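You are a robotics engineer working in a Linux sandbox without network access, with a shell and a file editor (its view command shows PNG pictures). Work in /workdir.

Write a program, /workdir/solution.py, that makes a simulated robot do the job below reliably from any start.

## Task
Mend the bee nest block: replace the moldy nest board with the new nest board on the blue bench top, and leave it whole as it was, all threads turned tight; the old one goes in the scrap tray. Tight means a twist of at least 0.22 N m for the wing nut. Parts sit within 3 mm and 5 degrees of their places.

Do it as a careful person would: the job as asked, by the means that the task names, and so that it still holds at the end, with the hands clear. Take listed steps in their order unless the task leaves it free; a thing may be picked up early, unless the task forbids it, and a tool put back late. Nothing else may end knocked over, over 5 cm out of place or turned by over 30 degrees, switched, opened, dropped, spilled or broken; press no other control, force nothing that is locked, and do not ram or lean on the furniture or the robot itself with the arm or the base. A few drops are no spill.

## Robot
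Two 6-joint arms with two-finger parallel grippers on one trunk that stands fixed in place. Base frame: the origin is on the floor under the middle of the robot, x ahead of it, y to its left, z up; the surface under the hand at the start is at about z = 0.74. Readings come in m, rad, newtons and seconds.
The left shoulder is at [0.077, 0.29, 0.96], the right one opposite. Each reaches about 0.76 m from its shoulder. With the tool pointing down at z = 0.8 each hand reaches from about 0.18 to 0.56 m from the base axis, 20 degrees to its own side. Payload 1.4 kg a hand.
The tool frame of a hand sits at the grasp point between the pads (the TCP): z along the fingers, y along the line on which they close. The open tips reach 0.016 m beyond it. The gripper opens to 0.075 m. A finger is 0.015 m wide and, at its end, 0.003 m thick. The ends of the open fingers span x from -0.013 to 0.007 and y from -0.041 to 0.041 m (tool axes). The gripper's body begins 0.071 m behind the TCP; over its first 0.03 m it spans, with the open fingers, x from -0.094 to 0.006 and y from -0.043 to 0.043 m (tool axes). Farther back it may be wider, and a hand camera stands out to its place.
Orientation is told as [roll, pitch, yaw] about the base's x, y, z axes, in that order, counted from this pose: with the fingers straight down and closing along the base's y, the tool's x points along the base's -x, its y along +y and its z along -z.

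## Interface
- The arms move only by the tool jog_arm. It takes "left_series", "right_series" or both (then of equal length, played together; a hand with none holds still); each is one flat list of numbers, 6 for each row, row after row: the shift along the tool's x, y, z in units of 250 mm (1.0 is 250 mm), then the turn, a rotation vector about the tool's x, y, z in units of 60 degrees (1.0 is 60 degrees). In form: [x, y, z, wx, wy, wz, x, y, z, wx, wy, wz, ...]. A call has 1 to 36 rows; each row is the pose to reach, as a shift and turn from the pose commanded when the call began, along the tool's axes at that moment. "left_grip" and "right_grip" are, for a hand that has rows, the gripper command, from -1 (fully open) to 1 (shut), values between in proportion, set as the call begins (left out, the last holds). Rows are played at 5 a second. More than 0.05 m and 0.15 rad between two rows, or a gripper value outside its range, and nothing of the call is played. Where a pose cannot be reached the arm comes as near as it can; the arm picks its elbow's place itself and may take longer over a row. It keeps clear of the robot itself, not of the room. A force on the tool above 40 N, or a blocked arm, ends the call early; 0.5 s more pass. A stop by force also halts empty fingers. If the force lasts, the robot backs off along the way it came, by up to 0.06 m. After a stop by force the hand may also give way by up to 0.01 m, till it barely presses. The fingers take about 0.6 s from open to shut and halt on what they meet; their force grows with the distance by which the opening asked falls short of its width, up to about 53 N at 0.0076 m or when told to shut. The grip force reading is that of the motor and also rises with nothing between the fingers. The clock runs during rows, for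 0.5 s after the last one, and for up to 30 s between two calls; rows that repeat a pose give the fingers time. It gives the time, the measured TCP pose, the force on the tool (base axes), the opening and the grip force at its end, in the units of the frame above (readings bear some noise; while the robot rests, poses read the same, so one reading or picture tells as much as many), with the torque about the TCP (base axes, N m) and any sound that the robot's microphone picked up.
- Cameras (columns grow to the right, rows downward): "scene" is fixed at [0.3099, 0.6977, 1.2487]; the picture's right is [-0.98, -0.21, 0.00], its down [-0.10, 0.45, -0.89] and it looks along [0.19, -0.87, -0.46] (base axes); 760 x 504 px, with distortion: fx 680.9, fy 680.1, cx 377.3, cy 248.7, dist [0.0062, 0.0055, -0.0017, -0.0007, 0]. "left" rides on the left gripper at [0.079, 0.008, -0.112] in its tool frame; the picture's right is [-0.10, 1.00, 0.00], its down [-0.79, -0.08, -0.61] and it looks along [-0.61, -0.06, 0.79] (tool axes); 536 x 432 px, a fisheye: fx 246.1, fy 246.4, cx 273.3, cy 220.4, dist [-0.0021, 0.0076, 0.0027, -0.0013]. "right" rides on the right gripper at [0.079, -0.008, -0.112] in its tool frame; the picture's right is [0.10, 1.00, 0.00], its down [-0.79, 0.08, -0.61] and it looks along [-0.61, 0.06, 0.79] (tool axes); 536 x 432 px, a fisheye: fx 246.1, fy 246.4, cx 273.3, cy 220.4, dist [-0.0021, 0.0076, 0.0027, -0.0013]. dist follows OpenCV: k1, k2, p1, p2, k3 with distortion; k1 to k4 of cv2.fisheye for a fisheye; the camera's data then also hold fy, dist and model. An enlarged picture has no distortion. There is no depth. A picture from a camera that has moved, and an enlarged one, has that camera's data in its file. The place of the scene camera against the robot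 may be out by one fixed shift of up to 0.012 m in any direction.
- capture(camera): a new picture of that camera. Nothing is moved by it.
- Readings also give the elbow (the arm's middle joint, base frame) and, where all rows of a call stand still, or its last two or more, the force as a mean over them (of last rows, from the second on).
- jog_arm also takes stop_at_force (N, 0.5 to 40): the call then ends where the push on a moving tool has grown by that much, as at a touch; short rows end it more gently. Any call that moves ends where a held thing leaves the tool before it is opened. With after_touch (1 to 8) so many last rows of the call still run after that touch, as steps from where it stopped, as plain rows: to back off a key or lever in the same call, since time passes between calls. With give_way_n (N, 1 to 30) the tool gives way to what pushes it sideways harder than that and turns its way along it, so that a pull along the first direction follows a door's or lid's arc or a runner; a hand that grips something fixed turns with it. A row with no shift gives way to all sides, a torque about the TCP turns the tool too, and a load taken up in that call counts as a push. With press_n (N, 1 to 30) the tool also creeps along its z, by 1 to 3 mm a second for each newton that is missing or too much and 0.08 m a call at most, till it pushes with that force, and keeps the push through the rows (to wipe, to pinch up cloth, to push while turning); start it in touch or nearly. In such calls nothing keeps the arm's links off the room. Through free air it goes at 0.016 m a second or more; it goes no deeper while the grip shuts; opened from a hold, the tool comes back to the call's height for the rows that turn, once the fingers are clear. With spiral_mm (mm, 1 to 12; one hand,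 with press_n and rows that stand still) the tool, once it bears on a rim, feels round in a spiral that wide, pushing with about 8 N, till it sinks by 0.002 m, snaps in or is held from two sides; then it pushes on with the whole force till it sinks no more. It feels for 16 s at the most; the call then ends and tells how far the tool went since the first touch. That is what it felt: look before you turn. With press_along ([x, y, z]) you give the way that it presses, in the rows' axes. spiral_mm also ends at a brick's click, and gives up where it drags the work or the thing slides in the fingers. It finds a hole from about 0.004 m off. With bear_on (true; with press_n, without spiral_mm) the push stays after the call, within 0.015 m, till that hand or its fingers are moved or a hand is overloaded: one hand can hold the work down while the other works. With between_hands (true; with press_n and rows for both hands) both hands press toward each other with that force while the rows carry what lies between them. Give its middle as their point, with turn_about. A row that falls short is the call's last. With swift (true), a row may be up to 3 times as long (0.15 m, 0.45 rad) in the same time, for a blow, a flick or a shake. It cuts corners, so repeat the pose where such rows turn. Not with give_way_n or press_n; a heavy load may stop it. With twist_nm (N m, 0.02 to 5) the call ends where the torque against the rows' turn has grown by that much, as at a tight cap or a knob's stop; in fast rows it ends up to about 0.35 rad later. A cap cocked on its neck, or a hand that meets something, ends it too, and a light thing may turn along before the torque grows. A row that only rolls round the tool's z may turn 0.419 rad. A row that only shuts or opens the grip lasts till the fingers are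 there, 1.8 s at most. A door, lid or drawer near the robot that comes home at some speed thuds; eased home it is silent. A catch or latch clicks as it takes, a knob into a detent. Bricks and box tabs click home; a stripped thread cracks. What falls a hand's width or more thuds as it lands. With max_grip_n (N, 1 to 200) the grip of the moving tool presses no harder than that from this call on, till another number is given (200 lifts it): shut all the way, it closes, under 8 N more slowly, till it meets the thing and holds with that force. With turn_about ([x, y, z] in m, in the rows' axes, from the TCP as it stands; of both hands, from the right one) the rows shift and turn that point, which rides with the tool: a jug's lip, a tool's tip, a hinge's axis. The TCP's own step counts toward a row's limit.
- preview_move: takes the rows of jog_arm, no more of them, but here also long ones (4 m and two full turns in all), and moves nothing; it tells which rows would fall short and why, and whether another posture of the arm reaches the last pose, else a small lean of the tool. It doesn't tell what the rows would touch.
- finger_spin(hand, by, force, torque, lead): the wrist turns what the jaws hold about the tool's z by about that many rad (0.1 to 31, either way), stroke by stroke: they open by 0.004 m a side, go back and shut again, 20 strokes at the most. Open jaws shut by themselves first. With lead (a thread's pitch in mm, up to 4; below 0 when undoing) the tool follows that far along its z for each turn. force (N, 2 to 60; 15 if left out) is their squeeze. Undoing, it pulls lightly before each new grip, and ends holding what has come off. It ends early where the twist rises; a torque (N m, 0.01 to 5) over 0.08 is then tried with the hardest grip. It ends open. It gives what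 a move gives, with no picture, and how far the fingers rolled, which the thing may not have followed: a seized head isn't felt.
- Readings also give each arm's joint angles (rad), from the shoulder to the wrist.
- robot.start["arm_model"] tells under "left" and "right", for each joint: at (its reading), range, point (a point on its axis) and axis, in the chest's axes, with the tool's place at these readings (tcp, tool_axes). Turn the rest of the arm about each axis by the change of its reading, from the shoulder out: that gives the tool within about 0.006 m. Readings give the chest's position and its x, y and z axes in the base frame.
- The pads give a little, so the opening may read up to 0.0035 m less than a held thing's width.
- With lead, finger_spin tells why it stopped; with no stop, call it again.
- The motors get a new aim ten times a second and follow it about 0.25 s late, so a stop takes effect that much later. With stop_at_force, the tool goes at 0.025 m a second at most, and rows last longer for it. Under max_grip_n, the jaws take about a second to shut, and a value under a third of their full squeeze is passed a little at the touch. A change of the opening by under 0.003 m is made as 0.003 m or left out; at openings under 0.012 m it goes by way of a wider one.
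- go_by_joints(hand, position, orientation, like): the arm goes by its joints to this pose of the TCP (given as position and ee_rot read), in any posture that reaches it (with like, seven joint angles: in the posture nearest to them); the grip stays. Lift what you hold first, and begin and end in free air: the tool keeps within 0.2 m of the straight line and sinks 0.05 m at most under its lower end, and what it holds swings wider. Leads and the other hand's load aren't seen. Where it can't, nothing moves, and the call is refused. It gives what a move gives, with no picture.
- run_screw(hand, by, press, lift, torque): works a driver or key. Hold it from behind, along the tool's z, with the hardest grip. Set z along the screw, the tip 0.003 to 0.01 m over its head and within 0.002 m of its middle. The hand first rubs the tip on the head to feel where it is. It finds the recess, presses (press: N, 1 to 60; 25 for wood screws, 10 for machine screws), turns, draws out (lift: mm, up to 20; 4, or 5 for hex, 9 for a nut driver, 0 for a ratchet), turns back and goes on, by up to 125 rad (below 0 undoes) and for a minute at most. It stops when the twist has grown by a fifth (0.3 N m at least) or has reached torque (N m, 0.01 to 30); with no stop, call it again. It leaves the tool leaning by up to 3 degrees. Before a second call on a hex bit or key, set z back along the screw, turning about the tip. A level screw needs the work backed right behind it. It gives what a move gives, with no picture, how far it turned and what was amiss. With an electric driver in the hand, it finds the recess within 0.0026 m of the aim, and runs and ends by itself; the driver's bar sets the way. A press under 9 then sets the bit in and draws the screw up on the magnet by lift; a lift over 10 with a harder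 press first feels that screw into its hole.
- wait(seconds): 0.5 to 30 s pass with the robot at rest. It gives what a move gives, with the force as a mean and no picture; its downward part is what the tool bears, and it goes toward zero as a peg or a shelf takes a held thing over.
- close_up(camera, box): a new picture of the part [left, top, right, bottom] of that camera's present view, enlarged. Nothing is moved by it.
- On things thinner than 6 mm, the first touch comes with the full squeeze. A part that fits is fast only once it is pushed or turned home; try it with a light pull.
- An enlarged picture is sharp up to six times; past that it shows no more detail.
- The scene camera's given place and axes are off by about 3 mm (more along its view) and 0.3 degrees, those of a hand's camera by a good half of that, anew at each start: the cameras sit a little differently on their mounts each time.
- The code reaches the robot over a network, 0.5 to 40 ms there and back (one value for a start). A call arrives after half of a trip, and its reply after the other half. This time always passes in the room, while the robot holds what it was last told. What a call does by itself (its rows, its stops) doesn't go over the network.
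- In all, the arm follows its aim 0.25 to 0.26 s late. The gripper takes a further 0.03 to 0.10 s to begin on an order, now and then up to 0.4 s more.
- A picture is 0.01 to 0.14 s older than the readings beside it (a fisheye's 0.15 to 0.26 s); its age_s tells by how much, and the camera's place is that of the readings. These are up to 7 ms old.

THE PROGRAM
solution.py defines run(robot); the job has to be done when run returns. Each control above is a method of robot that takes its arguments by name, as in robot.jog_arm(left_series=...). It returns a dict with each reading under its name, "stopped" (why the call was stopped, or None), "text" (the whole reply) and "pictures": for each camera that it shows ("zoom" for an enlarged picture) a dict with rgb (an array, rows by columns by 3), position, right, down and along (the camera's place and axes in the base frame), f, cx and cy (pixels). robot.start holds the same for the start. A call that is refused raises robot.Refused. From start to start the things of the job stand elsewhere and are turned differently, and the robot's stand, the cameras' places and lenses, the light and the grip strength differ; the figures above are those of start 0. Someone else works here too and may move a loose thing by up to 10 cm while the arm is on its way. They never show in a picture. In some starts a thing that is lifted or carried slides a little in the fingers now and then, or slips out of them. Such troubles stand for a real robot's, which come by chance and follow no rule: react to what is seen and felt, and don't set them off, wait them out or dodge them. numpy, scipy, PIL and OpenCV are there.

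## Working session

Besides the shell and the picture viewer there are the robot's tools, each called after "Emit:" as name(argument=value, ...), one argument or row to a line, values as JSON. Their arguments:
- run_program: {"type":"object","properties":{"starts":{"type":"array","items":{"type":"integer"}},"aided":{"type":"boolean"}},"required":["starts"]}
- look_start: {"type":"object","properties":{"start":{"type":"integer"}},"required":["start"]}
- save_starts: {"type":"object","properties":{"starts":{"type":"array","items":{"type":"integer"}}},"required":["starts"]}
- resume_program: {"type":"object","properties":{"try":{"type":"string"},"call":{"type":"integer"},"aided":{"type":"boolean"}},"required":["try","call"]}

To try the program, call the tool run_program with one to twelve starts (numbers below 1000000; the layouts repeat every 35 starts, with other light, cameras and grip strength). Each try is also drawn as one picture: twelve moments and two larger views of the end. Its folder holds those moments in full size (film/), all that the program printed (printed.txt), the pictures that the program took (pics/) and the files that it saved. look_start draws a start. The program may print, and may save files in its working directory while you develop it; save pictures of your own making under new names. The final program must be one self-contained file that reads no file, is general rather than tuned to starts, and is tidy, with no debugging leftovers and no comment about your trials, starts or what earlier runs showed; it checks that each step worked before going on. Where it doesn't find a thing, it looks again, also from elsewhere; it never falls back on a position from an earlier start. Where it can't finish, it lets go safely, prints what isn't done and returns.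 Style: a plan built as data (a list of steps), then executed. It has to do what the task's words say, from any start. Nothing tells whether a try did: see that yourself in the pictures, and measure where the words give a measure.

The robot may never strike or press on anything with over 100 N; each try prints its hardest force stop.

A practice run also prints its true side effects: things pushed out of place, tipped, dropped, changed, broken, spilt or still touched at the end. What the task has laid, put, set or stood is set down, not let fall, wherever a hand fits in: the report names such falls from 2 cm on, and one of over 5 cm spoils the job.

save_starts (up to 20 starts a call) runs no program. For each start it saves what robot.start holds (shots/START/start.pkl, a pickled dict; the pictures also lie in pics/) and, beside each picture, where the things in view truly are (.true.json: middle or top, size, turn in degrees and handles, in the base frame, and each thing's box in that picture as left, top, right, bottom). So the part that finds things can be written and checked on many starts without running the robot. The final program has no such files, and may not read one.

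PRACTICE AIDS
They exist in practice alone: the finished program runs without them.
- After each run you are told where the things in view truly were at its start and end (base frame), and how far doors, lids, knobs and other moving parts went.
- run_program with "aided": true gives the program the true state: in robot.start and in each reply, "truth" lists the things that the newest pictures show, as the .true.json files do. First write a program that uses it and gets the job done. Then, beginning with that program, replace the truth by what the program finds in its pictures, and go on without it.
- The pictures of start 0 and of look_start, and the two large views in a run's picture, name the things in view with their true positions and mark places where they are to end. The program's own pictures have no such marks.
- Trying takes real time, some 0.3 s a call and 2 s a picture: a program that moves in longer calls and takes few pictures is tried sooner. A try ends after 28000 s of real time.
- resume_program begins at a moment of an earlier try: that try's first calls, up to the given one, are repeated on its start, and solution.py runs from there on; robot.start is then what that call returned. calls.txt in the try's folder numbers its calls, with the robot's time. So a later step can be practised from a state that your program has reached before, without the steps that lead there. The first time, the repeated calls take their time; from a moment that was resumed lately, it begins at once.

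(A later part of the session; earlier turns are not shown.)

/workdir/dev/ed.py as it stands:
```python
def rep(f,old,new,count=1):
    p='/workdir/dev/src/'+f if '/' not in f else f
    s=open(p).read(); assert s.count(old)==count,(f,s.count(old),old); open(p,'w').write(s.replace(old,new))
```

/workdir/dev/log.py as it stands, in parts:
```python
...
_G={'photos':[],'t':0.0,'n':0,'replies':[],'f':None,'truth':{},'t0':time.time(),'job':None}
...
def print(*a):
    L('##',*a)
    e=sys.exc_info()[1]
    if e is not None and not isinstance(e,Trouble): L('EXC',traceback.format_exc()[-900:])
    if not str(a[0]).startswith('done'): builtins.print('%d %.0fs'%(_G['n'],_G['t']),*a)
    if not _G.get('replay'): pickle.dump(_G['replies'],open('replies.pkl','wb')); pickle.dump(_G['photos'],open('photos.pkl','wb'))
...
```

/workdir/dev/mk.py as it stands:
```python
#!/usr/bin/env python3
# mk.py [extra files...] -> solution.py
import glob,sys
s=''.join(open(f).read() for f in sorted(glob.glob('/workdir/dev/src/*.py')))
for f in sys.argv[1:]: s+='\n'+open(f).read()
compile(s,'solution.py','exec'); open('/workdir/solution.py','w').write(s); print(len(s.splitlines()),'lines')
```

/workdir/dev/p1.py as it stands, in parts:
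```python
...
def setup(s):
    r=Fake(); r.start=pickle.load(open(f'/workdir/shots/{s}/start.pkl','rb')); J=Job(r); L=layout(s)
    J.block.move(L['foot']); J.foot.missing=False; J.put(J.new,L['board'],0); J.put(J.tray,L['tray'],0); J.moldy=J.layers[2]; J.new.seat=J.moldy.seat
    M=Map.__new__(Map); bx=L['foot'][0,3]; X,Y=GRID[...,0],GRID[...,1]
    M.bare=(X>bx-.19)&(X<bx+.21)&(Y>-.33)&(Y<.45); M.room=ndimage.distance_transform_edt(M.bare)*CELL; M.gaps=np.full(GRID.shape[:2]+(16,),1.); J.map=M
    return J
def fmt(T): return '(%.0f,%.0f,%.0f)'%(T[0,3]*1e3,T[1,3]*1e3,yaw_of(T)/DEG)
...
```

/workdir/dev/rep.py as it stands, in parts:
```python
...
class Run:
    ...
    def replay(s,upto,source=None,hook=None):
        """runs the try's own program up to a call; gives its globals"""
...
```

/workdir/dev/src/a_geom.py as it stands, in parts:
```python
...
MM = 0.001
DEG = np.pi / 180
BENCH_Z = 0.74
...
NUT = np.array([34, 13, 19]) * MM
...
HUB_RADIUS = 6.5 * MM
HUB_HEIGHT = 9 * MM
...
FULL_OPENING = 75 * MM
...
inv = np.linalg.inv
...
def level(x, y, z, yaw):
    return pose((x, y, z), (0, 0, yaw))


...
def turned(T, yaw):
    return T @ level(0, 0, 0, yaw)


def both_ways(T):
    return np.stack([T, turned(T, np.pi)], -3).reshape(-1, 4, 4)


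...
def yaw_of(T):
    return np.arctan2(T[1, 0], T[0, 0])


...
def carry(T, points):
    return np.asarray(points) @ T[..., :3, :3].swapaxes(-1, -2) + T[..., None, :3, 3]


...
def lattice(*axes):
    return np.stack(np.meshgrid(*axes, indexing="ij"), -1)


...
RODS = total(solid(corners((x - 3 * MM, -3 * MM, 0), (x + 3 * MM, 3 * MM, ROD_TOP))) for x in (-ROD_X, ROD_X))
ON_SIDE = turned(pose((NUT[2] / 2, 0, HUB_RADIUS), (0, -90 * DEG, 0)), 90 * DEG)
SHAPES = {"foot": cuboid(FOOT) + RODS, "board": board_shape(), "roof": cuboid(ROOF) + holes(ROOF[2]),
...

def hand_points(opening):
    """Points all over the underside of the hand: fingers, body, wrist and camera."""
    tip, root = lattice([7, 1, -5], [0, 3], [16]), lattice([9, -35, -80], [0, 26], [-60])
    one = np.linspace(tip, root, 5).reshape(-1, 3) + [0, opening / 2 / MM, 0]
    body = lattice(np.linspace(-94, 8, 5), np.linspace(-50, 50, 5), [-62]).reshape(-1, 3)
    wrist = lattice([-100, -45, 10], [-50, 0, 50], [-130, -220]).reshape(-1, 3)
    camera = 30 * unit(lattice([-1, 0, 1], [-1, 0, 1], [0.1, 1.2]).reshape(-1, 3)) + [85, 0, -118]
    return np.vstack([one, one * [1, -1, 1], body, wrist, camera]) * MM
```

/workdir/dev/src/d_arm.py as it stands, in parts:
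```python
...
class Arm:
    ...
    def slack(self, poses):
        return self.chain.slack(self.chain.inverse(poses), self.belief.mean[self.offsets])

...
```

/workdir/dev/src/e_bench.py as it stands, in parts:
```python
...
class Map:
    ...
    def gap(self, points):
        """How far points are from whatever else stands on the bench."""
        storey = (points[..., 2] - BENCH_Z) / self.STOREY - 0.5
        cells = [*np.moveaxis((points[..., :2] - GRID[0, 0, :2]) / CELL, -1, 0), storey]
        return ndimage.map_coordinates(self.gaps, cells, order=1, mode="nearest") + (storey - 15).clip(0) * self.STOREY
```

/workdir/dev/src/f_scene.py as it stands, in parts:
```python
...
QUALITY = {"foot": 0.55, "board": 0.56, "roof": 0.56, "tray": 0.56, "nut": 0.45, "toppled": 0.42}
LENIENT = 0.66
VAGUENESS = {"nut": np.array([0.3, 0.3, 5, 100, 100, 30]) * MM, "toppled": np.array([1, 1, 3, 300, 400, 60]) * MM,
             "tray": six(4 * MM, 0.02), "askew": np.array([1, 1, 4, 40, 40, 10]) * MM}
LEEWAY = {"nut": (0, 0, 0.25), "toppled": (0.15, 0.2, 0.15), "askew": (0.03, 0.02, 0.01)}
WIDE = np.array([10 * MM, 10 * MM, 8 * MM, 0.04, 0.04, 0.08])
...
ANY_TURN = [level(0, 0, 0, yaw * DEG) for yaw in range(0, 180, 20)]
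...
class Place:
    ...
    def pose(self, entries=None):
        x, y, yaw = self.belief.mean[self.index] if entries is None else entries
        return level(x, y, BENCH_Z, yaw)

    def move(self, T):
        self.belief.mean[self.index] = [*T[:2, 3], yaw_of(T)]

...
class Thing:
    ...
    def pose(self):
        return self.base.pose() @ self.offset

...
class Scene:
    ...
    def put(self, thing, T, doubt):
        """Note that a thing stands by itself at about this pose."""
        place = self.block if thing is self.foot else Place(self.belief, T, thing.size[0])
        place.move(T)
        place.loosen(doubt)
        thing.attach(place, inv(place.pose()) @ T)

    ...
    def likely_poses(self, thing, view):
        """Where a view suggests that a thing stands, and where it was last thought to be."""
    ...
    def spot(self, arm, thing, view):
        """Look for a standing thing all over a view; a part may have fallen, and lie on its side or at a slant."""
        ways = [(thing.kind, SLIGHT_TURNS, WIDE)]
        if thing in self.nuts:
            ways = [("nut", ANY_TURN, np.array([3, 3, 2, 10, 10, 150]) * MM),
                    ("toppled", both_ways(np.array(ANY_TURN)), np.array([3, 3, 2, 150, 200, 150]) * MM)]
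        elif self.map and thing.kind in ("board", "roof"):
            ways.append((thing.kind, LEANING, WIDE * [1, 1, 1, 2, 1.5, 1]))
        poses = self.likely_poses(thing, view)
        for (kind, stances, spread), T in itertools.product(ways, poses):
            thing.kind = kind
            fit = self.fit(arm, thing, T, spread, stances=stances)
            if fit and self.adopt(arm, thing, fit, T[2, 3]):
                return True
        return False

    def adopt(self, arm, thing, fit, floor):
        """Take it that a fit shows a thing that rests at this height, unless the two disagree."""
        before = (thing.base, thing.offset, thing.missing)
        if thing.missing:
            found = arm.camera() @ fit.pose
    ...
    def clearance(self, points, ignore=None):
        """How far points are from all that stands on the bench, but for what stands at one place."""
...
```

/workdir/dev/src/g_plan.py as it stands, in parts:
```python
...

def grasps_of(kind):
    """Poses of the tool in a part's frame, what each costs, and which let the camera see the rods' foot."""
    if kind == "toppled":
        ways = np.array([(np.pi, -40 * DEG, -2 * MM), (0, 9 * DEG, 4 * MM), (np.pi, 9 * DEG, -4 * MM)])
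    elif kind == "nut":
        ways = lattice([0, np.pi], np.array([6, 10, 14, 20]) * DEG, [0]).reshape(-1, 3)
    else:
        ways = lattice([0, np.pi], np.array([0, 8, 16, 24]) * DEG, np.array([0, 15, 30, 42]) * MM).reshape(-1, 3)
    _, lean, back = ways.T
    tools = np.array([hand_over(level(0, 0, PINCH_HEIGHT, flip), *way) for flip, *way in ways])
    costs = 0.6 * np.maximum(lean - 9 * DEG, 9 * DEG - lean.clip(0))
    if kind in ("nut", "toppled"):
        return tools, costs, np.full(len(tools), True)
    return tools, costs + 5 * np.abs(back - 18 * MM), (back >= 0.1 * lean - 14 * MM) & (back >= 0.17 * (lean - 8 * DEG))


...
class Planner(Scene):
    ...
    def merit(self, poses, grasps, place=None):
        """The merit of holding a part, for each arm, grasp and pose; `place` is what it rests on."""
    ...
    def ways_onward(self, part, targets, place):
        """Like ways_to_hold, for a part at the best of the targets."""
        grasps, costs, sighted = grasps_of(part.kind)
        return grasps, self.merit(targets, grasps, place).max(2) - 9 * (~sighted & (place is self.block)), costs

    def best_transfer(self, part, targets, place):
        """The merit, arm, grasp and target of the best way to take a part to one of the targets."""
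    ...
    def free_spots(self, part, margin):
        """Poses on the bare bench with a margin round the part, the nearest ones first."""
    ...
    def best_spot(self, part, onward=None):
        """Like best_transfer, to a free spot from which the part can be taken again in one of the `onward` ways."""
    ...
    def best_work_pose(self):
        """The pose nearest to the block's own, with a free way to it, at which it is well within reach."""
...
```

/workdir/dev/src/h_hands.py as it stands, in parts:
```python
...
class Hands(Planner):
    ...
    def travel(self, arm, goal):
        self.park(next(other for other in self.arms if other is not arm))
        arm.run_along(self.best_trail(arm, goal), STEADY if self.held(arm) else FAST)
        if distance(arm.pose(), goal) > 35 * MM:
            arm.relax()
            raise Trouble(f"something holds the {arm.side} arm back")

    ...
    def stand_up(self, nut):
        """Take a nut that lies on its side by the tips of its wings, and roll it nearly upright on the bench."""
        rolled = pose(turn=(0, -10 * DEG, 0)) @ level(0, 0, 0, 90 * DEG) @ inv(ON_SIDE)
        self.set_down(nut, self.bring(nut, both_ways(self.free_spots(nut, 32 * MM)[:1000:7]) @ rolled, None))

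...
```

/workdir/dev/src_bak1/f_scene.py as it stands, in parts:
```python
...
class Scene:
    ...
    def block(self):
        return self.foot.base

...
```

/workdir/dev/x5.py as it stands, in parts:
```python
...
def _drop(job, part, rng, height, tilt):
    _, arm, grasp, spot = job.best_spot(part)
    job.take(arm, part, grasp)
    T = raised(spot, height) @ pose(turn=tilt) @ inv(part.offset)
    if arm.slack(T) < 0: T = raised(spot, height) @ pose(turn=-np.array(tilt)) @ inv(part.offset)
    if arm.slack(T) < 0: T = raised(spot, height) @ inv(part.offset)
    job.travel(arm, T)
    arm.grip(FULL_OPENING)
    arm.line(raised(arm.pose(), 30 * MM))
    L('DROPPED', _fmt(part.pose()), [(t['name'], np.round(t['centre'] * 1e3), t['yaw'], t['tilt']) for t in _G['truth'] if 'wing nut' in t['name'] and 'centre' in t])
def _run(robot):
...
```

View /workdir/dev/v.png

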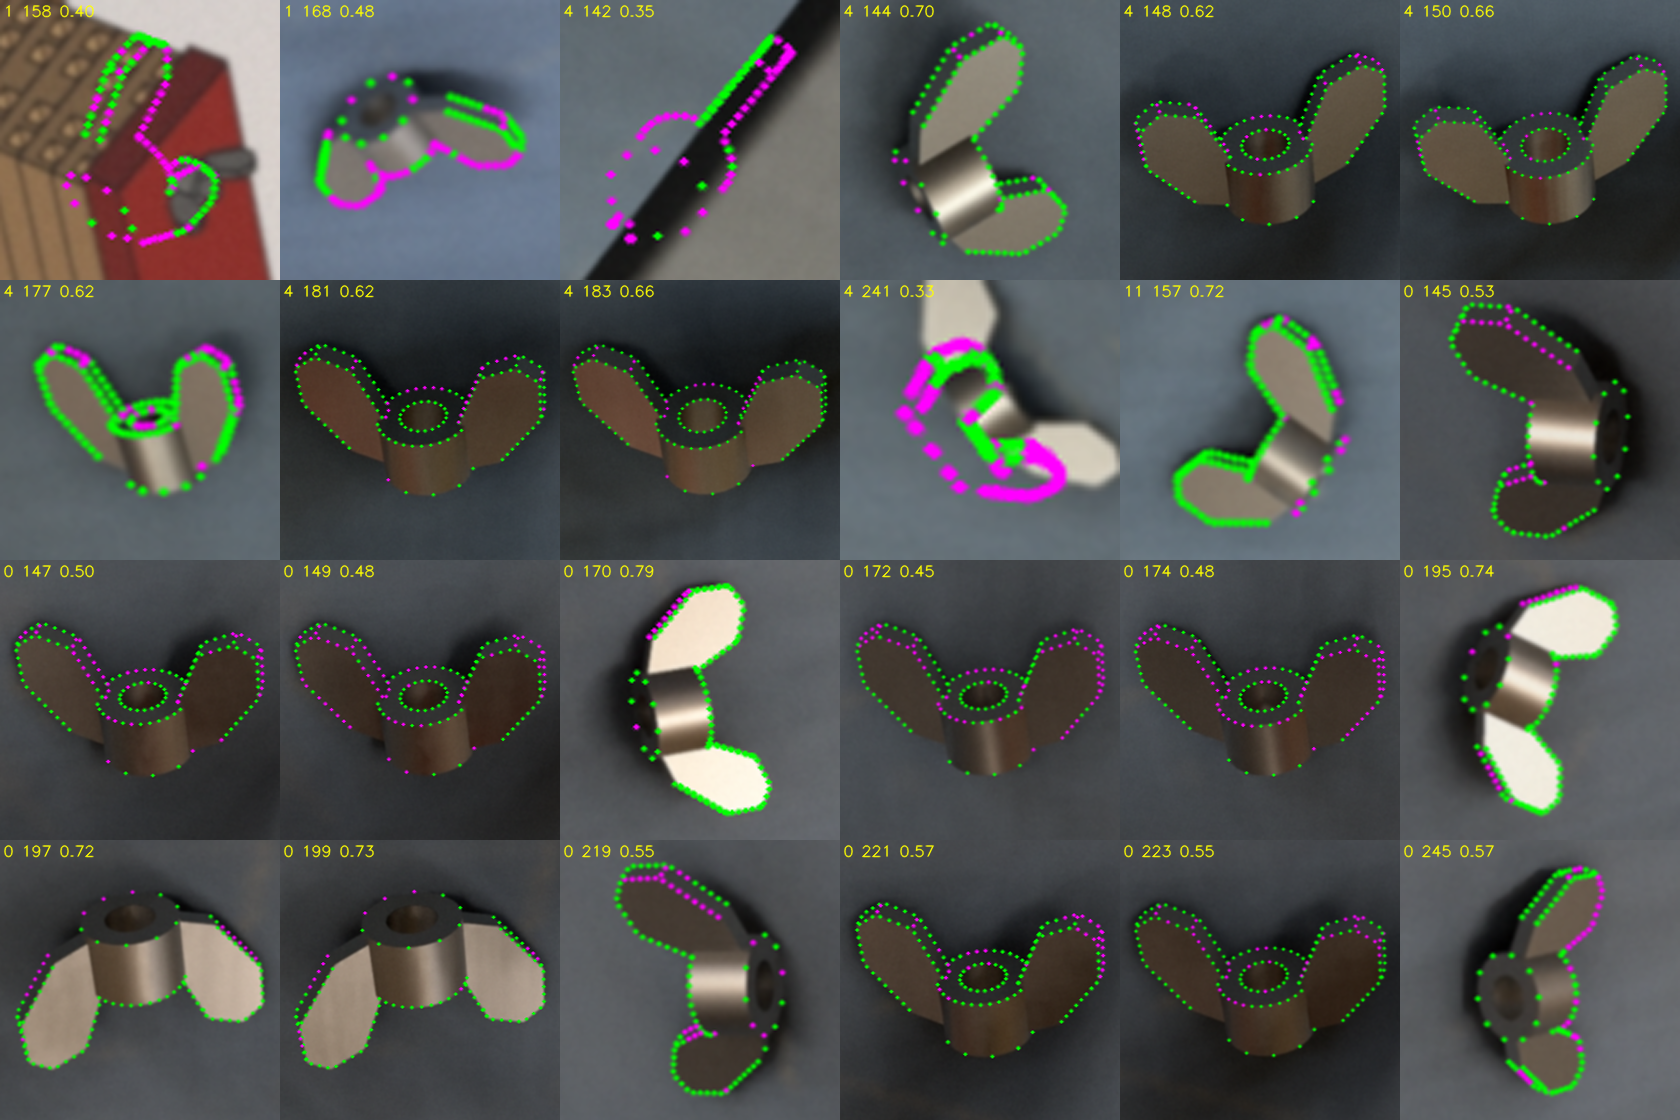

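```bash
cd /workdir/dev; cat > a.py <<'E'
from rep import *
for name,upto in(('018_start1',168),('018_start7',141),('018_start11',157)):
    G=Run(name).replay(upto); J=G['_G']['job']; n=J.nuts[0]
    print(name,n.kind,n.pose()[:3,3],yaw_of(n.pose())/DEG)
    gr,c,_=G['grasps_of']('toppled'); print(J.merit(n.pose()[None],gr,n.base)[...,0])
    for a in J.arms: print(a.side,a.slack(n.pose()@gr))
    for g in gr:
        hp=G['hand_points'](FULL_OPENING); P=carry(n.pose()@g,hp); cl=J.clearance(P,n.base); print(cl.min(),hp[cl.argmin()],J.map.gap(P).min(),(P[:,2]-BENCH_Z).min())
    print(len(J.free_spots(n,.032)))
E
time python3 a.py 2>&1 | grep -v trying | tail -50
```

```text
018_start1 toppled [0.5 0.2 0.7] -149.78888171435403
[[-1.  -1.  -0.5]
 [-1.  -1.  -1. ]]
left [-1.  -0.4  0.5]
right [-1. -1. -1.]
-0.06028734543177794 [-0.1 -0.1 -0.1] -0.06028734543177794 0.0017218841790913597
-0.011391429442061785 [ 0.1  0.  -0.1] -0.011391429442061785 0.0029542053823379266
0.002484451538892443 [ 0.1  0.  -0.1] 0.019813050959151507 0.0029542053823379266
2869
018_start7 toppled [0.5 0.1 0.7] 48.79446629761227
[[-1.  -1.  -0.9]
 [-1.  -1.  -1. ]]
left [0.6 0.6 0.3]
right [-1. -1. -1.]
-0.0102678088703567 [-0.1  0.  -0.1] 0.08786134823368176 0.0017218841790913597
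-0.006538062031442679 [ 0.1 -0.  -0.1] 0.05407831149755334 0.0029542053823379266
-0.004126879091748317 [-0.1  0.  -0.1] 0.06431194326929177 0.0029542053823379266
2031
018_start11 toppled [0.4 0.2 0.7] 59.97813362043227
[[-1.  -1.  -0.9]
 [-1.  -1.  -1. ]]
left [0.6 0.7 0.3]
right [-0.9 -1.  -1. ]
-0.010267808870356589 [-0.1  0.  -0.1] 0.18457671940650666 0.0017218841790913597
-0.008677036608731694 [ 0.1 -0.  -0.1] 0.14001263494945768 0.0029542053823379266
-0.00408162261266555 [-0.1  0.  -0.1] 0.16065374982295008 0.0029542053823379266
3024
real	1m6.490s
user	1m55.940s
sys	0m1.079s
```

```bash
cd /workdir/dev; python3 - <<'E'
from ed import rep
rep('a_geom.py',"ON_SIDE = turned(pose((NUT[2] / 2, 0, HUB_RADIUS), (0, -90 * DEG, 0)), 90 * DEG)",
"# A toppled nut rests on its hub (90 degrees) or on its wings (117 degrees); this is the pose between the two.\nON_SIDE = turned(pose(turn=(0, -103 * DEG, 0)) @ pose((HUB_RADIUS, 0, -HUB_HEIGHT)), 90 * DEG)")
rep('f_scene.py','"toppled": (0.15, 0.2, 0.15)','"toppled": (0.15, 0.25, 0.15)')
rep('f_scene.py',"""            ways = [("nut", ANY_TURN, np.array([3, 3, 2, 10, 10, 150]) * MM),
                    ("toppled", both_ways(np.array(ANY_TURN)), np.array([3, 3, 2, 150, 200, 150]) * MM)]""",
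"""            ways = [("nut", ANY_TURN, np.array([4, 4, 2, 10, 10, 150]) * MM),
                    ("toppled", both_ways(np.array(ANY_TURN)), np.array([4, 4, 2, 150, 250, 150]) * MM)]""")
rep('f_scene.py',"""        poses = self.likely_poses(thing, view)
        for (kind, stances, spread), T in itertools.product(ways, poses):
            thing.kind = kind
            fit = self.fit(arm, thing, T, spread, stances=stances)
            if fit and self.adopt(arm, thing, fit, T[2, 3]):
                return True
        return False

    def adopt(self, arm, thing, fit, floor):
        \"\"\"Take it that a fit shows a thing that rests at this height, unless the two disagree.\"\"\"
        before = (thing.base, thing.offset, thing.missing)
""","""        doubtful = []
        for T, (kind, stances, spread) in itertools.product(self.likely_poses(thing, view), ways):
            thing.kind = kind
            fit = self.fit(arm, thing, T, spread, stances=stances)
            if fit and fit.quality < CONVINCING:
                doubtful.append((fit, kind, T[2, 3]))
            elif fit and self.adopt(arm, thing, fit, kind, T[2, 3]):
                return True
        return any(self.adopt(arm, thing, *find) for find in sorted(doubtful, key=lambda find: -find[0].quality))

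    def adopt(self, arm, thing, fit, kind, floor):
        \"\"\"Take it that a fit shows a thing that rests at this height, unless the two disagree.\"\"\"
        before, thing.kind = (thing.base, thing.offset, thing.missing), kind
""")
rep('f_scene.py',"LENIENT = 0.66\n","LENIENT, CONVINCING = 0.66, 0.6\n")
rep('g_plan.py',"""        ways = np.array([(np.pi, -40 * DEG, -2 * MM), (0, 9 * DEG, 4 * MM), (np.pi, 9 * DEG, -4 * MM)])
    elif kind == "nut":
        ways = lattice([0, np.pi], np.array([6, 10, 14, 20]) * DEG, [0]).reshape(-1, 3)""",
"""        ways = np.array([(np.pi, -40 * DEG, -2 * MM)] + [(flip, lean * DEG, 4 * MM * np.cos(flip))
                                                         for flip in (0, np.pi) for lean in (-15, 9, 22, 34)])
    elif kind == "nut":
        ways = lattice([0, np.pi], np.array([6, 10, 14, 20, 32, -15]) * DEG, [0]).reshape(-1, 3)""")
rep('h_hands.py',"rolled = pose(turn=(0, -10 * DEG, 0)) @ level(0, 0, 0, 90 * DEG) @ inv(ON_SIDE)","rolled = turned(pose((0, 0, 2 * MM), (0, -23 * DEG, 0)), 90 * DEG) @ inv(ON_SIDE)")
rep('/workdir/dev/x5.py',"np.round(t['centre'] * 1e3)","np.round(np.array(t['centre']) * 1e3)")
rep('/workdir/dev/x5.py',"""    job.travel(arm, T)
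""","""    job.travel(arm, T); _G['dropped']=1
""")
E
grep -n "costs = 0.6" src/g_plan.py
cat > a.py <<'E'
import sys; sys.path.insert(0,'/workdir/dev')
from p1 import *
rng=np.random.default_rng(0)
for s in (0,7,11,4,14):
    J=setup(s); J.block.move(J.best_work_pose()); n=J.nuts[0]; out=''
    for k in range(12):
        while True:
            T=level(*J.block.pose()[:2,3]+rng.uniform(-.17,.17,2),BENCH_Z,rng.uniform(0,6.28)); n.base=None
            if J.clearance(T[None,:3,3]+[0,0,.005]).min()>.02: break
        n.kind='toppled'; J.put(n,T,0)
        rolled = turned(pose((0, 0, 2 * MM), (0, -23 * DEG, 0)), 90 * DEG) @ inv(ON_SIDE)
        t=time.time(); ts=both_ways(J.free_spots(n, 32 * MM)[:1000:7]) @ rolled
        m=J.best_transfer(n,ts,None)[0]; o='%.2f'%m
        if m<.25:
            try:
                d,a,g,S=J.best_spot(n,J.ways_onward(n,ts,None)); o+=' via %.2f'%d
                if d>m+.1: J.put(n,S,0); o+=' then %.2f'%J.best_transfer(n,ts,None)[0]
            except Trouble: o+=' NONE'
        n.base=None
        print(s,fmt(T),'gap %.0f'%(J.clearance(T[None,:3,3]+[0,0,.005]).min()*1e3),o,'t%.1f'%(time.time()-t),flush=True)
E
python3 a.py
```

```text
27:    costs = 0.6 * np.maximum(lean - 9 * DEG, 9 * DEG - lean.clip(0))
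0 (502,-43,15) gap 29 -1.00 NONE t0.7
0 (291,142,-32) gap 146 -0.41 via 0.03 then 0.08 t16.7
0 (603,142,1) gap 21 -1.00 NONE t0.7
0 (345,158,-165) gap 107 -1.00 via 0.04 then 0.08 t14.6
0 (327,93,-127) gap 90 0.08 via 0.04 t21.2
0 (618,98,-126) gap 66 -1.00 NONE t0.8
0 (519,-3,49) gap 24 -1.00 NONE t0.8
0 (450,167,-24) gap 27 -1.00 NONE t0.9
0 (588,-58,-136) gap 76 -1.00 via -0.13 then 0.08 t7.6
0 (314,148,-77) gap 129 0.08 via 0.03 t19.3
0 (366,163,21) gap 91 0.08 via 0.03 t16.0
0 (399,-84,162) gap 36 -1.00 NONE t0.8
7 (506,-107,19) gap 83 -1.00 via 0.02 then 0.08 t10.9
7 (303,135,131) gap 52 -1.00 via 0.02 then 0.08 t15.5
7 (271,29,-26) gap 88 0.08 via 0.03 t16.7
7 (558,-29,-87) gap 89 -1.00 via -0.05 then 0.08 t8.9
7 (552,-146,-98) gap 122 -1.00 via 0.03 then 0.08 t12.3
7 (550,144,5) gap 105 -0.41 via -0.08 then 0.08 t14.6
7 (529,149,-16) gap 86 -0.41 via -0.07 then 0.08 t15.1
7 (286,146,-40) gap 64 -0.41 via 0.04 then 0.08 t15.8
7 (515,-22,84) gap 48 -1.00 NONE t0.8
7 (508,129,96) gap 81 -1.00 via -0.07 then 0.08 t15.4
7 (249,64,-139) gap 125 0.08 via 0.03 t21.8
7 (245,60,6) gap 126 0.08 via 0.03 t18.1
11 (493,39,-26) gap 24 -1.00 NONE t0.9
11 (257,151,24) gap 60 0.08 via 0.04 t16.0
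11 (537,-58,45) gap 111 -0.41 via 0.02 then 0.08 t9.9
11 (333,64,-161) gap 27 -1.00 NONE t0.8
11 (510,56,104) gap 31 0.08 via -0.03 t1.6
11 (375,143,-135) gap 30 -1.00 NONE t0.9
11 (561,-9,-161) gap 107 -1.00 NONE t11.1
11 (437,153,52) gap 24 -1.00 via -0.08 then 0.08 t4.3
11 (373,174,15) gap 45 -1.00 via -0.10 then 0.08 t4.5
11 (515,6,-61) gap 59 -1.00 NONE t0.8
11 (238,-11,28) gap 77 0.08 via -0.00 t14.2
11 (457,-42,-107) gap 33 -1.00 NONE t0.8
4 (556,-192,-49) gap 92 -1.00 via 0.00 then 0.08 t13.5
4 (255,-106,155) gap 61 -1.00 via -0.02 then 0.08 t15.0
4 (401,97,-81) gap 55 -0.41 via 0.00 then 0.08 t15.1
4 (535,-61,124) gap 60 -1.00 via -0.03 then 0.08 t9.3
4 (573,-128,66) gap 127 -0.41 via 0.01 then 0.08 t12.2
4 (534,41,-120) gap 62 -1.00 NONE t0.8
4 (561,80,-91) gap 98 -0.41 via -0.06 then 0.08 t15.2
4 (528,-151,51) gap 99 -0.41 via 0.02 then 0.08 t13.5
4 (369,74,-158) gap 51 -1.00 via 0.00 then 0.08 t16.7
4 (432,-169,-171) gap 25 -1.00 via -0.07 then 0.08 t2.4
4 (413,-205,-7) gap 35 -1.00 NONE t0.8
4 (429,-233,-82) gap 30 -1.00 via -0.08 then 0.08 t8.1
14 (638,116,115) gap 77 -1.00 NONE t0.7
14 (369,144,70) gap 71 -0.41 via 0.02 then 0.08 t11.9
14 (330,85,-92) gap 76 0.08 via -0.02 t11.4
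14 (365,47,23) gap 26 0.08 via -0.04 t3.2
14 (552,-55,142) gap 82 -1.00 NONE t0.7
14 (602,76,-32) gap 65 -1.00 NONE t0.7
14 (565,226,46) gap 69 -1.00 NONE t0.7
14 (330,-61,-47) gap 104 0.08 via 0.01 t10.5
14 (534,23,-104) gap 32 -1.00 NONE t0.7
14 (337,112,71) gap 83 0.08 via -0.00 t11.5
14 (580,81,-4) gap 43 -1.00 NONE t0.7
14 (367,242,-72) gap 68 -0.41 via 0.03 then 0.08 t10.9
```

```bash
cd /workdir/dev; python3 - <<'E'
from ed import rep
rep('g_plan.py',"costs = 0.6 * np.maximum(lean - 9 * DEG, 9 * DEG - lean.clip(0))","costs = 0.6 * np.abs(lean - 9 * DEG) * (kind != \"toppled\")")
E
python3 mk.py log.py x5.py
```

```text
2090 lines
```

Emit:
run_program(
  starts=[0,1,4,7,11,14],
  aided=true,
)

```text
start 0: the program ran to its end; ended at 528 s after 248 calls; force stops 0; side effects: none; picture: runs/019_start0/film.png
truly, at the start (base frame, m): nest board middle [0.455, 0.035, 0.769], turned -30.0 degrees; nest board middle [0.455, 0.035, 0.784], turned -30.0 degrees; nest board middle [0.565, 0.191, 0.747], turned -88.0 degrees; nest board middle [0.455, 0.035, 0.814], turned -30.0 degrees; nest board middle [0.455, 0.035, 0.829], turned -30.0 degrees; roof board middle [0.455, 0.035, 0.845], turned -30.0 degrees; wing nut middle [0.426, -0.015, 0.862], turned -30.0 degrees; wing nut middle [0.484, 0.085, 0.862], turned -30.0 degrees; moldy nest board middle [0.455, 0.035, 0.799], turned -30.0 degrees; scrap tray top [0.561, -0.2, 0.744], turned -118.0 degrees; nest block foot middle [0.455, 0.035, 0.804], turned -30.0 degrees; escape cone middle [0.32, -0.4, 0.766], turned -90.0 degrees; scrap tray middle [0.561, -0.2, 0.751], turned -118.0 degrees; escape cone middle [0.32, -0.47, 0.766], turned -90.0 degrees
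truly, at the end (base frame, m): nest board middle [0.457, 0.036, 0.769], turned -30.0 degrees; nest board middle [0.457, 0.036, 0.784], turned -30.0 degrees; nest board middle [0.565, 0.191, 0.747], turned -88.0 degrees; nest board middle [0.456, 0.036, 0.814], turned -30.0 degrees; nest board middle [0.456, 0.036, 0.829], turned -30.0 degrees; roof board middle [0.456, 0.036, 0.845], turned -30.0 degrees; wing nut middle [0.427, -0.014, 0.862], turned -30.0 degrees; wing nut middle [0.338, 0.147, 0.746], turned -89.0 degrees; moldy nest board middle [0.457, 0.036, 0.799], turned -30.0 degrees; scrap tray top [0.561, -0.2, 0.744], turned -118.0 degrees; escape cone middle [0.32, -0.4, 0.766], turned -90.0 degrees; escape cone middle [0.32, -0.47, 0.766], turned -90.0 degrees; short batten middle [0.507, -0.427, 0.749], turned 0.0 degrees; short batten middle [0.507, -0.48, 0.749], turned 0.0 degrees
138 238s trying to pick up again: wing nut 1 is not in the fingers
175 308s trying to pick up again: the right arm stopped short: out of reach
186 342s trying to pick up again: the right arm stopped short: out of reach
197 375s trying to pick up again: the right arm stopped short: out of reach
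204 408s trying to pick up again: wing nut 1 is not where it was
224 448s trying to pick up again: the right arm stopped short: out of reach
232 481s trying to pick up again: the right arm stopped short: out of reach
243 516s trying to pick up again: the right arm stopped short: out of reach
243 516s not done: pick up again
248 528s end real 721 s

start 1: the program ran to its end; ended at 294 s after 175 calls; force stops 0; side effects: none; picture: runs/019_start1/film.png
truly, at the start (base frame, m): nest board middle [0.405, 0.085, 0.769], turned -30.0 degrees; nest board middle [0.405, 0.085, 0.784], turned -30.0 degrees; nest board middle [0.375, 0.272, 0.747], turned 116.0 degrees; nest board middle [0.405, 0.085, 0.814], turned -30.0 degrees; nest board middle [0.405, 0.085, 0.829], turned -30.0 degrees; roof board middle [0.405, 0.085, 0.845], turned -30.0 degrees; wing nut middle [0.376, 0.035, 0.862], turned -30.0 degrees; wing nut middle [0.434, 0.135, 0.862], turned -30.0 degrees; moldy nest board middle [0.405, 0.085, 0.799], turned -30.0 degrees; scrap tray top [0.394, -0.133, 0.744], turned -94.0 degrees; scrap tray middle [0.394, -0.133, 0.751], turned -94.0 degrees; nest block foot middle [0.405, 0.085, 0.804], turned -30.0 degrees; escape cone middle [0.27, -0.35, 0.766], turned -90.0 degrees; escape cone middle [0.27, -0.42, 0.766], turned -90.0 degrees; short batten middle [0.457, -0.377, 0.749], turned 0.0 degrees; frame feeder middle [0.5, 0.583, 0.795], turned -90.0 degrees
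truly, at the end (base frame, m): nest board middle [0.388, 0.09, 0.769], turned -20.0 degrees; nest board middle [0.388, 0.09, 0.784], turned -20.0 degrees; nest board middle [0.375, 0.272, 0.747], turned 116.0 degrees; nest board middle [0.388, 0.09, 0.814], turned -20.0 degrees; nest board middle [0.388, 0.09, 0.829], turned -20.0 degrees; roof board middle [0.388, 0.09, 0.845], turned -20.0 degrees; wing nut middle [0.368, 0.035, 0.862], turned -20.0 degrees; wing nut middle [0.55, 0.096, 0.746], turned -115.0 degrees; moldy nest board middle [0.388, 0.09, 0.799], turned -20.0 degrees; scrap tray top [0.394, -0.133, 0.744], turned -94.0 degrees; escape cone middle [0.27, -0.42, 0.766], turned -90.0 degrees; escape cone middle [0.27, -0.35, 0.766], turned -90.0 degrees; short batten middle [0.457, -0.43, 0.749], turned 0.0 degrees; short batten middle [0.457, -0.377, 0.749], turned 0.0 degrees; frame feeder middle [0.5, 0.583, 0.795], turned -90.0 degrees; mini hive roof middle [0.32, 0.7, 0.755], turned -90.0 degrees
140 246s trying to pick up again: wing nut 1 is not in the fingers
153 251s trying to pick up again: there is no free spot within reach for wing nut 1
156 263s trying to pick up again: there is no free spot within reach for wing nut 1
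159 268s trying to pick up again: there is no free spot within reach for wing nut 1
162 272s trying to pick up again: there is no free spot within reach for wing nut 1
165 276s trying to pick up again: there is no free spot within reach for wing nut 1
168 281s trying to pick up again: there is no free spot within reach for wing nut 1
171 285s trying to pick up again: there is no free spot within reach for wing nut 1
171 285s not done: pick up again
175 294s end real 366 s

start 4: the program ran to its end; ended at 479 s after 207 calls; force stops 0; side effects: none; picture: runs/019_start4/film.png
truly, at the start (base frame, m): nest board middle [0.405, -0.065, 0.769], turned -30.0 degrees; nest board middle [0.405, -0.065, 0.784], turned -30.0 degrees; nest board middle [0.436, 0.206, 0.747], turned -149.0 degrees; nest board middle [0.405, -0.065, 0.814], turned -30.0 degrees; nest board middle [0.405, -0.065, 0.829], turned -30.0 degrees; roof board middle [0.405, -0.065, 0.845], turned -30.0 degrees; wing nut middle [0.376, -0.115, 0.862], turned -30.0 degrees; wing nut middle [0.434, -0.015, 0.862], turned -30.0 degrees; moldy nest board middle [0.405, -0.065, 0.799], turned -30.0 degrees; scrap tray top [0.424, -0.326, 0.744], turned -100.0 degrees; nest block foot middle [0.405, -0.065, 0.804], turned -30.0 degrees; scrap tray middle [0.424, -0.326, 0.751], turned -100.0 degrees; escape cone middle [0.27, -0.5, 0.766], turned -90.0 degrees
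truly, at the end (base frame, m): nest board middle [0.405, -0.065, 0.769], turned -30.0 degrees; nest board middle [0.405, -0.065, 0.784], turned -30.0 degrees; nest board middle [0.436, 0.206, 0.747], turned -149.0 degrees; nest board middle [0.405, -0.065, 0.814], turned -30.0 degrees; nest board middle [0.405, -0.065, 0.829], turned -30.0 degrees; roof board middle [0.405, -0.065, 0.845], turned -30.0 degrees; wing nut middle [0.376, -0.115, 0.862], turned -30.0 degrees; wing nut middle [0.295, 0.06, 0.746], turned -92.0 degrees; moldy nest board middle [0.405, -0.065, 0.799], turned -30.0 degrees; scrap tray top [0.424, -0.326, 0.744], turned -100.0 degrees; escape cone middle [0.27, -0.5, 0.766], turned -90.0 degrees; escape cone middle [0.27, -0.57, 0.766], turned -90.0 degrees; mini hive roof middle [0.32, 0.55, 0.755], turned -90.0 degrees; scrap tray middle [0.424, -0.326, 0.751], turned -100.0 degrees; mini frame middle [0.5, 0.477, 0.795], turned -90.0 degrees; frame feeder middle [0.5, 0.432, 0.795], turned -90.0 degrees
131 240s trying to pick up again: wing nut 1 is not in the fingers
164 306s trying to pick up again: the left arm stopped short: out of reach
177 340s trying to pick up again: the left arm stopped short: out of reach
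182 365s trying to pick up again: the left arm stopped short: out of reach
187 391s trying to pick up again: the left arm stopped short: out of reach
192 418s trying to pick up again: the left arm stopped short: out of reach
197 443s trying to pick up again: the left arm stopped short: out of reach
202 469s trying to pick up again: the left arm stopped short: out of reach
202 469s not done: pick up again
207 479s end real 645 s

start 7: the program ran to its end; ended at 494 s after 311 calls; force stops 0; side effects: none; picture: runs/019_start7/film.png
truly, at the start (base frame, m): nest board middle [0.405, -0.015, 0.769], turned -30.0 degrees; nest board middle [0.405, -0.015, 0.784], turned -30.0 degrees; nest board middle [0.419, 0.199, 0.747], turned 138.0 degrees; nest board middle [0.405, -0.015, 0.814], turned -30.0 degrees; nest board middle [0.405, -0.015, 0.829], turned -30.0 degrees; roof board middle [0.405, -0.015, 0.845], turned -30.0 degrees; wing nut middle [0.376, -0.065, 0.862], turned -30.0 degrees; wing nut middle [0.434, 0.035, 0.862], turned -30.0 degrees; moldy nest board middle [0.405, -0.015, 0.799], turned -30.0 degrees; scrap tray top [0.355, -0.292, 0.744], turned -77.0 degrees; scrap tray middle [0.355, -0.292, 0.751], turned -77.0 degrees; nest block foot middle [0.405, -0.015, 0.804], turned -30.0 degrees; escape cone middle [0.27, -0.45, 0.766], turned -90.0 degrees; short batten middle [0.457, -0.477, 0.749], turned 0.0 degrees; escape cone middle [0.27, -0.52, 0.766], turned -90.0 degrees; leaflet middle [0.667, 0.062, 0.873], turned -99.0 degrees
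truly, at the end (base frame, m): nest board middle [0.403, -0.012, 0.769], turned -29.0 degrees; nest board middle [0.403, -0.012, 0.784], turned -29.0 degrees; nest board middle [0.419, 0.199, 0.747], turned 138.0 degrees; nest board middle [0.403, -0.012, 0.814], turned -29.0 degrees; nest board middle [0.403, -0.012, 0.829], turned -29.0 degrees; roof board middle [0.403, -0.012, 0.845], turned -29.0 degrees; wing nut middle [0.375, -0.063, 0.862], turned -29.0 degrees; wing nut middle [0.332, 0.083, 0.746], turned 1.0 degrees; moldy nest board middle [0.403, -0.012, 0.799], turned -29.0 degrees; scrap tray top [0.355, -0.292, 0.744], turned -77.0 degrees; escape cone middle [0.27, -0.45, 0.766], turned -90.0 degrees; escape cone middle [0.27, -0.52, 0.766], turned -90.0 degrees; scrap tray middle [0.355, -0.292, 0.751], turned -77.0 degrees; mini hive roof middle [0.32, 0.6, 0.755], turned -90.0 degrees; frame feeder middle [0.5, 0.482, 0.795], turned -90.0 degrees; short batten middle [0.457, -0.477, 0.749], turned 0.0 degrees
128 226s trying to pick up again: wing nut 1 is not in the fingers
155 262s trying to pick up again: wing nut 1 is not where it was
198 326s trying to pick up again: the fingers missed wing nut 1
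220 356s trying to pick up again: the fingers missed wing nut 1
264 417s trying to pick up again: the left arm stopped short: stopped in row 4 (left hand): the held thing left the tool; the commanded pose is now the measured one
283 463s trying to pick up again: the fingers missed wing nut 1
306 481s trying to pick up again: there is no free spot within reach for wing nut 1
308 489s trying to pick up again: there is no free spot within reach for wing nut 1
308 489s not done: pick up again
311 494s end real 677 s

start 11: the program ran to its end; ended at 273 s after 168 calls; force stops 0; side effects: none; picture: runs/019_start11/film.png
truly, at the start (base frame, m): nest board middle [0.405, 0.035, 0.769], turned -30.0 degrees; nest board middle [0.405, 0.035, 0.784], turned -30.0 degrees; nest board middle [0.317, 0.278, 0.747], turned -7.0 degrees; nest board middle [0.405, 0.035, 0.814], turned -30.0 degrees; nest board middle [0.405, 0.035, 0.829], turned -30.0 degrees; roof board middle [0.405, 0.035, 0.845], turned -30.0 degrees; wing nut middle [0.376, -0.015, 0.862], turned -30.0 degrees; wing nut middle [0.434, 0.085, 0.862], turned -30.0 degrees; moldy nest board middle [0.405, 0.035, 0.799], turned -30.0 degrees; scrap tray top [0.351, -0.242, 0.744], turned -79.0 degrees; scrap tray middle [0.351, -0.242, 0.751], turned -79.0 degrees; nest block foot middle [0.405, 0.035, 0.804], turned -30.0 degrees; escape cone middle [0.27, -0.4, 0.766], turned -90.0 degrees; escape cone middle [0.27, -0.47, 0.766], turned -90.0 degrees; short batten middle [0.457, -0.427, 0.749], turned 0.0 degrees
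truly, at the end (base frame, m): nest board middle [0.397, 0.039, 0.769], turned -25.0 degrees; nest board middle [0.397, 0.039, 0.784], turned -25.0 degrees; nest board middle [0.317, 0.278, 0.747], turned -7.0 degrees; nest board middle [0.397, 0.039, 0.814], turned -25.0 degrees; nest board middle [0.397, 0.039, 0.829], turned -25.0 degrees; roof board middle [0.397, 0.039, 0.845], turned -25.0 degrees; wing nut middle [0.372, -0.014, 0.862], turned -25.0 degrees; wing nut middle [0.454, 0.229, 0.746], turned 11.0 degrees; moldy nest board middle [0.397, 0.039, 0.799], turned -25.0 degrees; scrap tray top [0.351, -0.242, 0.744], turned -79.0 degrees; escape cone middle [0.27, -0.4, 0.766], turned -90.0 degrees; escape cone middle [0.27, -0.47, 0.766], turned -90.0 degrees; scrap tray middle [0.351, -0.242, 0.751], turned -79.0 degrees; short batten middle [0.457, -0.427, 0.749], turned 0.0 degrees; short batten middle [0.457, -0.48, 0.749], turned 0.0 degrees; mini hive roof middle [0.32, 0.65, 0.755], turned -90.0 degrees
140 238s trying to pick up again: wing nut 1 is not in the fingers
153 243s trying to pick up again: there is no free spot within reach for wing nut 1
155 253s trying to pick up again: there is no free spot within reach for wing nut 1
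157 256s trying to pick up again: there is no free spot within reach for wing nut 1
159 259s trying to pick up again: there is no free spot within reach for wing nut 1
161 262s trying to pick up again: there is no free spot within reach for wing nut 1
163 264s trying to pick up again: there is no free spot within reach for wing nut 1
165 267s trying to pick up again: there is no free spot within reach for wing nut 1
165 267s not done: pick up again
168 273s end real 360 s

start 14: the program ran to its end; ended at 666 s after 454 calls; force stops 0; side effects: none; picture: runs/019_start14/film.png
truly, at the start (base frame, m): nest board middle [0.505, 0.085, 0.769], turned -30.0 degrees; nest board middle [0.505, 0.085, 0.784], turned -30.0 degrees; nest board middle [0.451, 0.322, 0.747], turned 76.0 degrees; nest board middle [0.505, 0.085, 0.814], turned -30.0 degrees; nest board middle [0.505, 0.085, 0.829], turned -30.0 degrees; roof board middle [0.505, 0.085, 0.845], turned -30.0 degrees; wing nut middle [0.476, 0.035, 0.862], turned -30.0 degrees; wing nut middle [0.534, 0.135, 0.862], turned -30.0 degrees; moldy nest board middle [0.505, 0.085, 0.799], turned -30.0 degrees; scrap tray top [0.537, -0.199, 0.744], turned -92.0 degrees; nest block foot middle [0.505, 0.085, 0.804], turned -30.0 degrees; escape cone middle [0.37, -0.35, 0.766], turned -90.0 degrees; scrap tray middle [0.537, -0.199, 0.751], turned -92.0 degrees; escape cone middle [0.37, -0.42, 0.766], turned -90.0 degrees
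truly, at the end (base frame, m): nest board middle [0.488, 0.075, 0.769], turned -39.0 degrees; nest board middle [0.488, 0.075, 0.784], turned -39.0 degrees; nest board middle [0.452, 0.326, 0.747], turned 82.0 degrees; nest board middle [0.488, 0.075, 0.814], turned -39.0 degrees; nest board middle [0.488, 0.075, 0.829], turned -39.0 degrees; roof board middle [0.488, 0.075, 0.845], turned -39.0 degrees; wing nut middle [0.452, 0.03, 0.862], turned -39.0 degrees; wing nut middle [0.409, 0.24, 0.749], turned -22.0 degrees; moldy nest board middle [0.488, 0.075, 0.799], turned -39.0 degrees; scrap tray top [0.537, -0.199, 0.744], turned -92.0 degrees; escape cone middle [0.37, -0.42, 0.766], turned -90.0 degrees; escape cone middle [0.37, -0.35, 0.766], turned -90.0 degrees; long batten middle [0.347, -0.735, 0.749], turned -90.0 degrees; short batten middle [0.557, -0.43, 0.749], turned 0.0 degrees; short batten middle [0.557, -0.377, 0.749], turned 0.0 degrees; mini hive roof middle [0.42, 0.7, 0.755], turned -90.0 degrees
167 282s trying to pick up again: wing nut 1 is not in the fingers
230 364s trying to pick up again: the fingers missed wing nut 1
278 417s trying to pick up again: wing nut 1 is not in the fingers
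297 442s trying to pick up again: wing nut 1 is not in the fingers
316 469s trying to pick up again: wing nut 1 is not in the fingers
341 498s trying to pick up again: the fingers missed wing nut 1
383 567s trying to pick up again: the fingers missed wing nut 1
443 648s trying to pick up again: the fingers missed wing nut 1
454 666s end real 857 s
```

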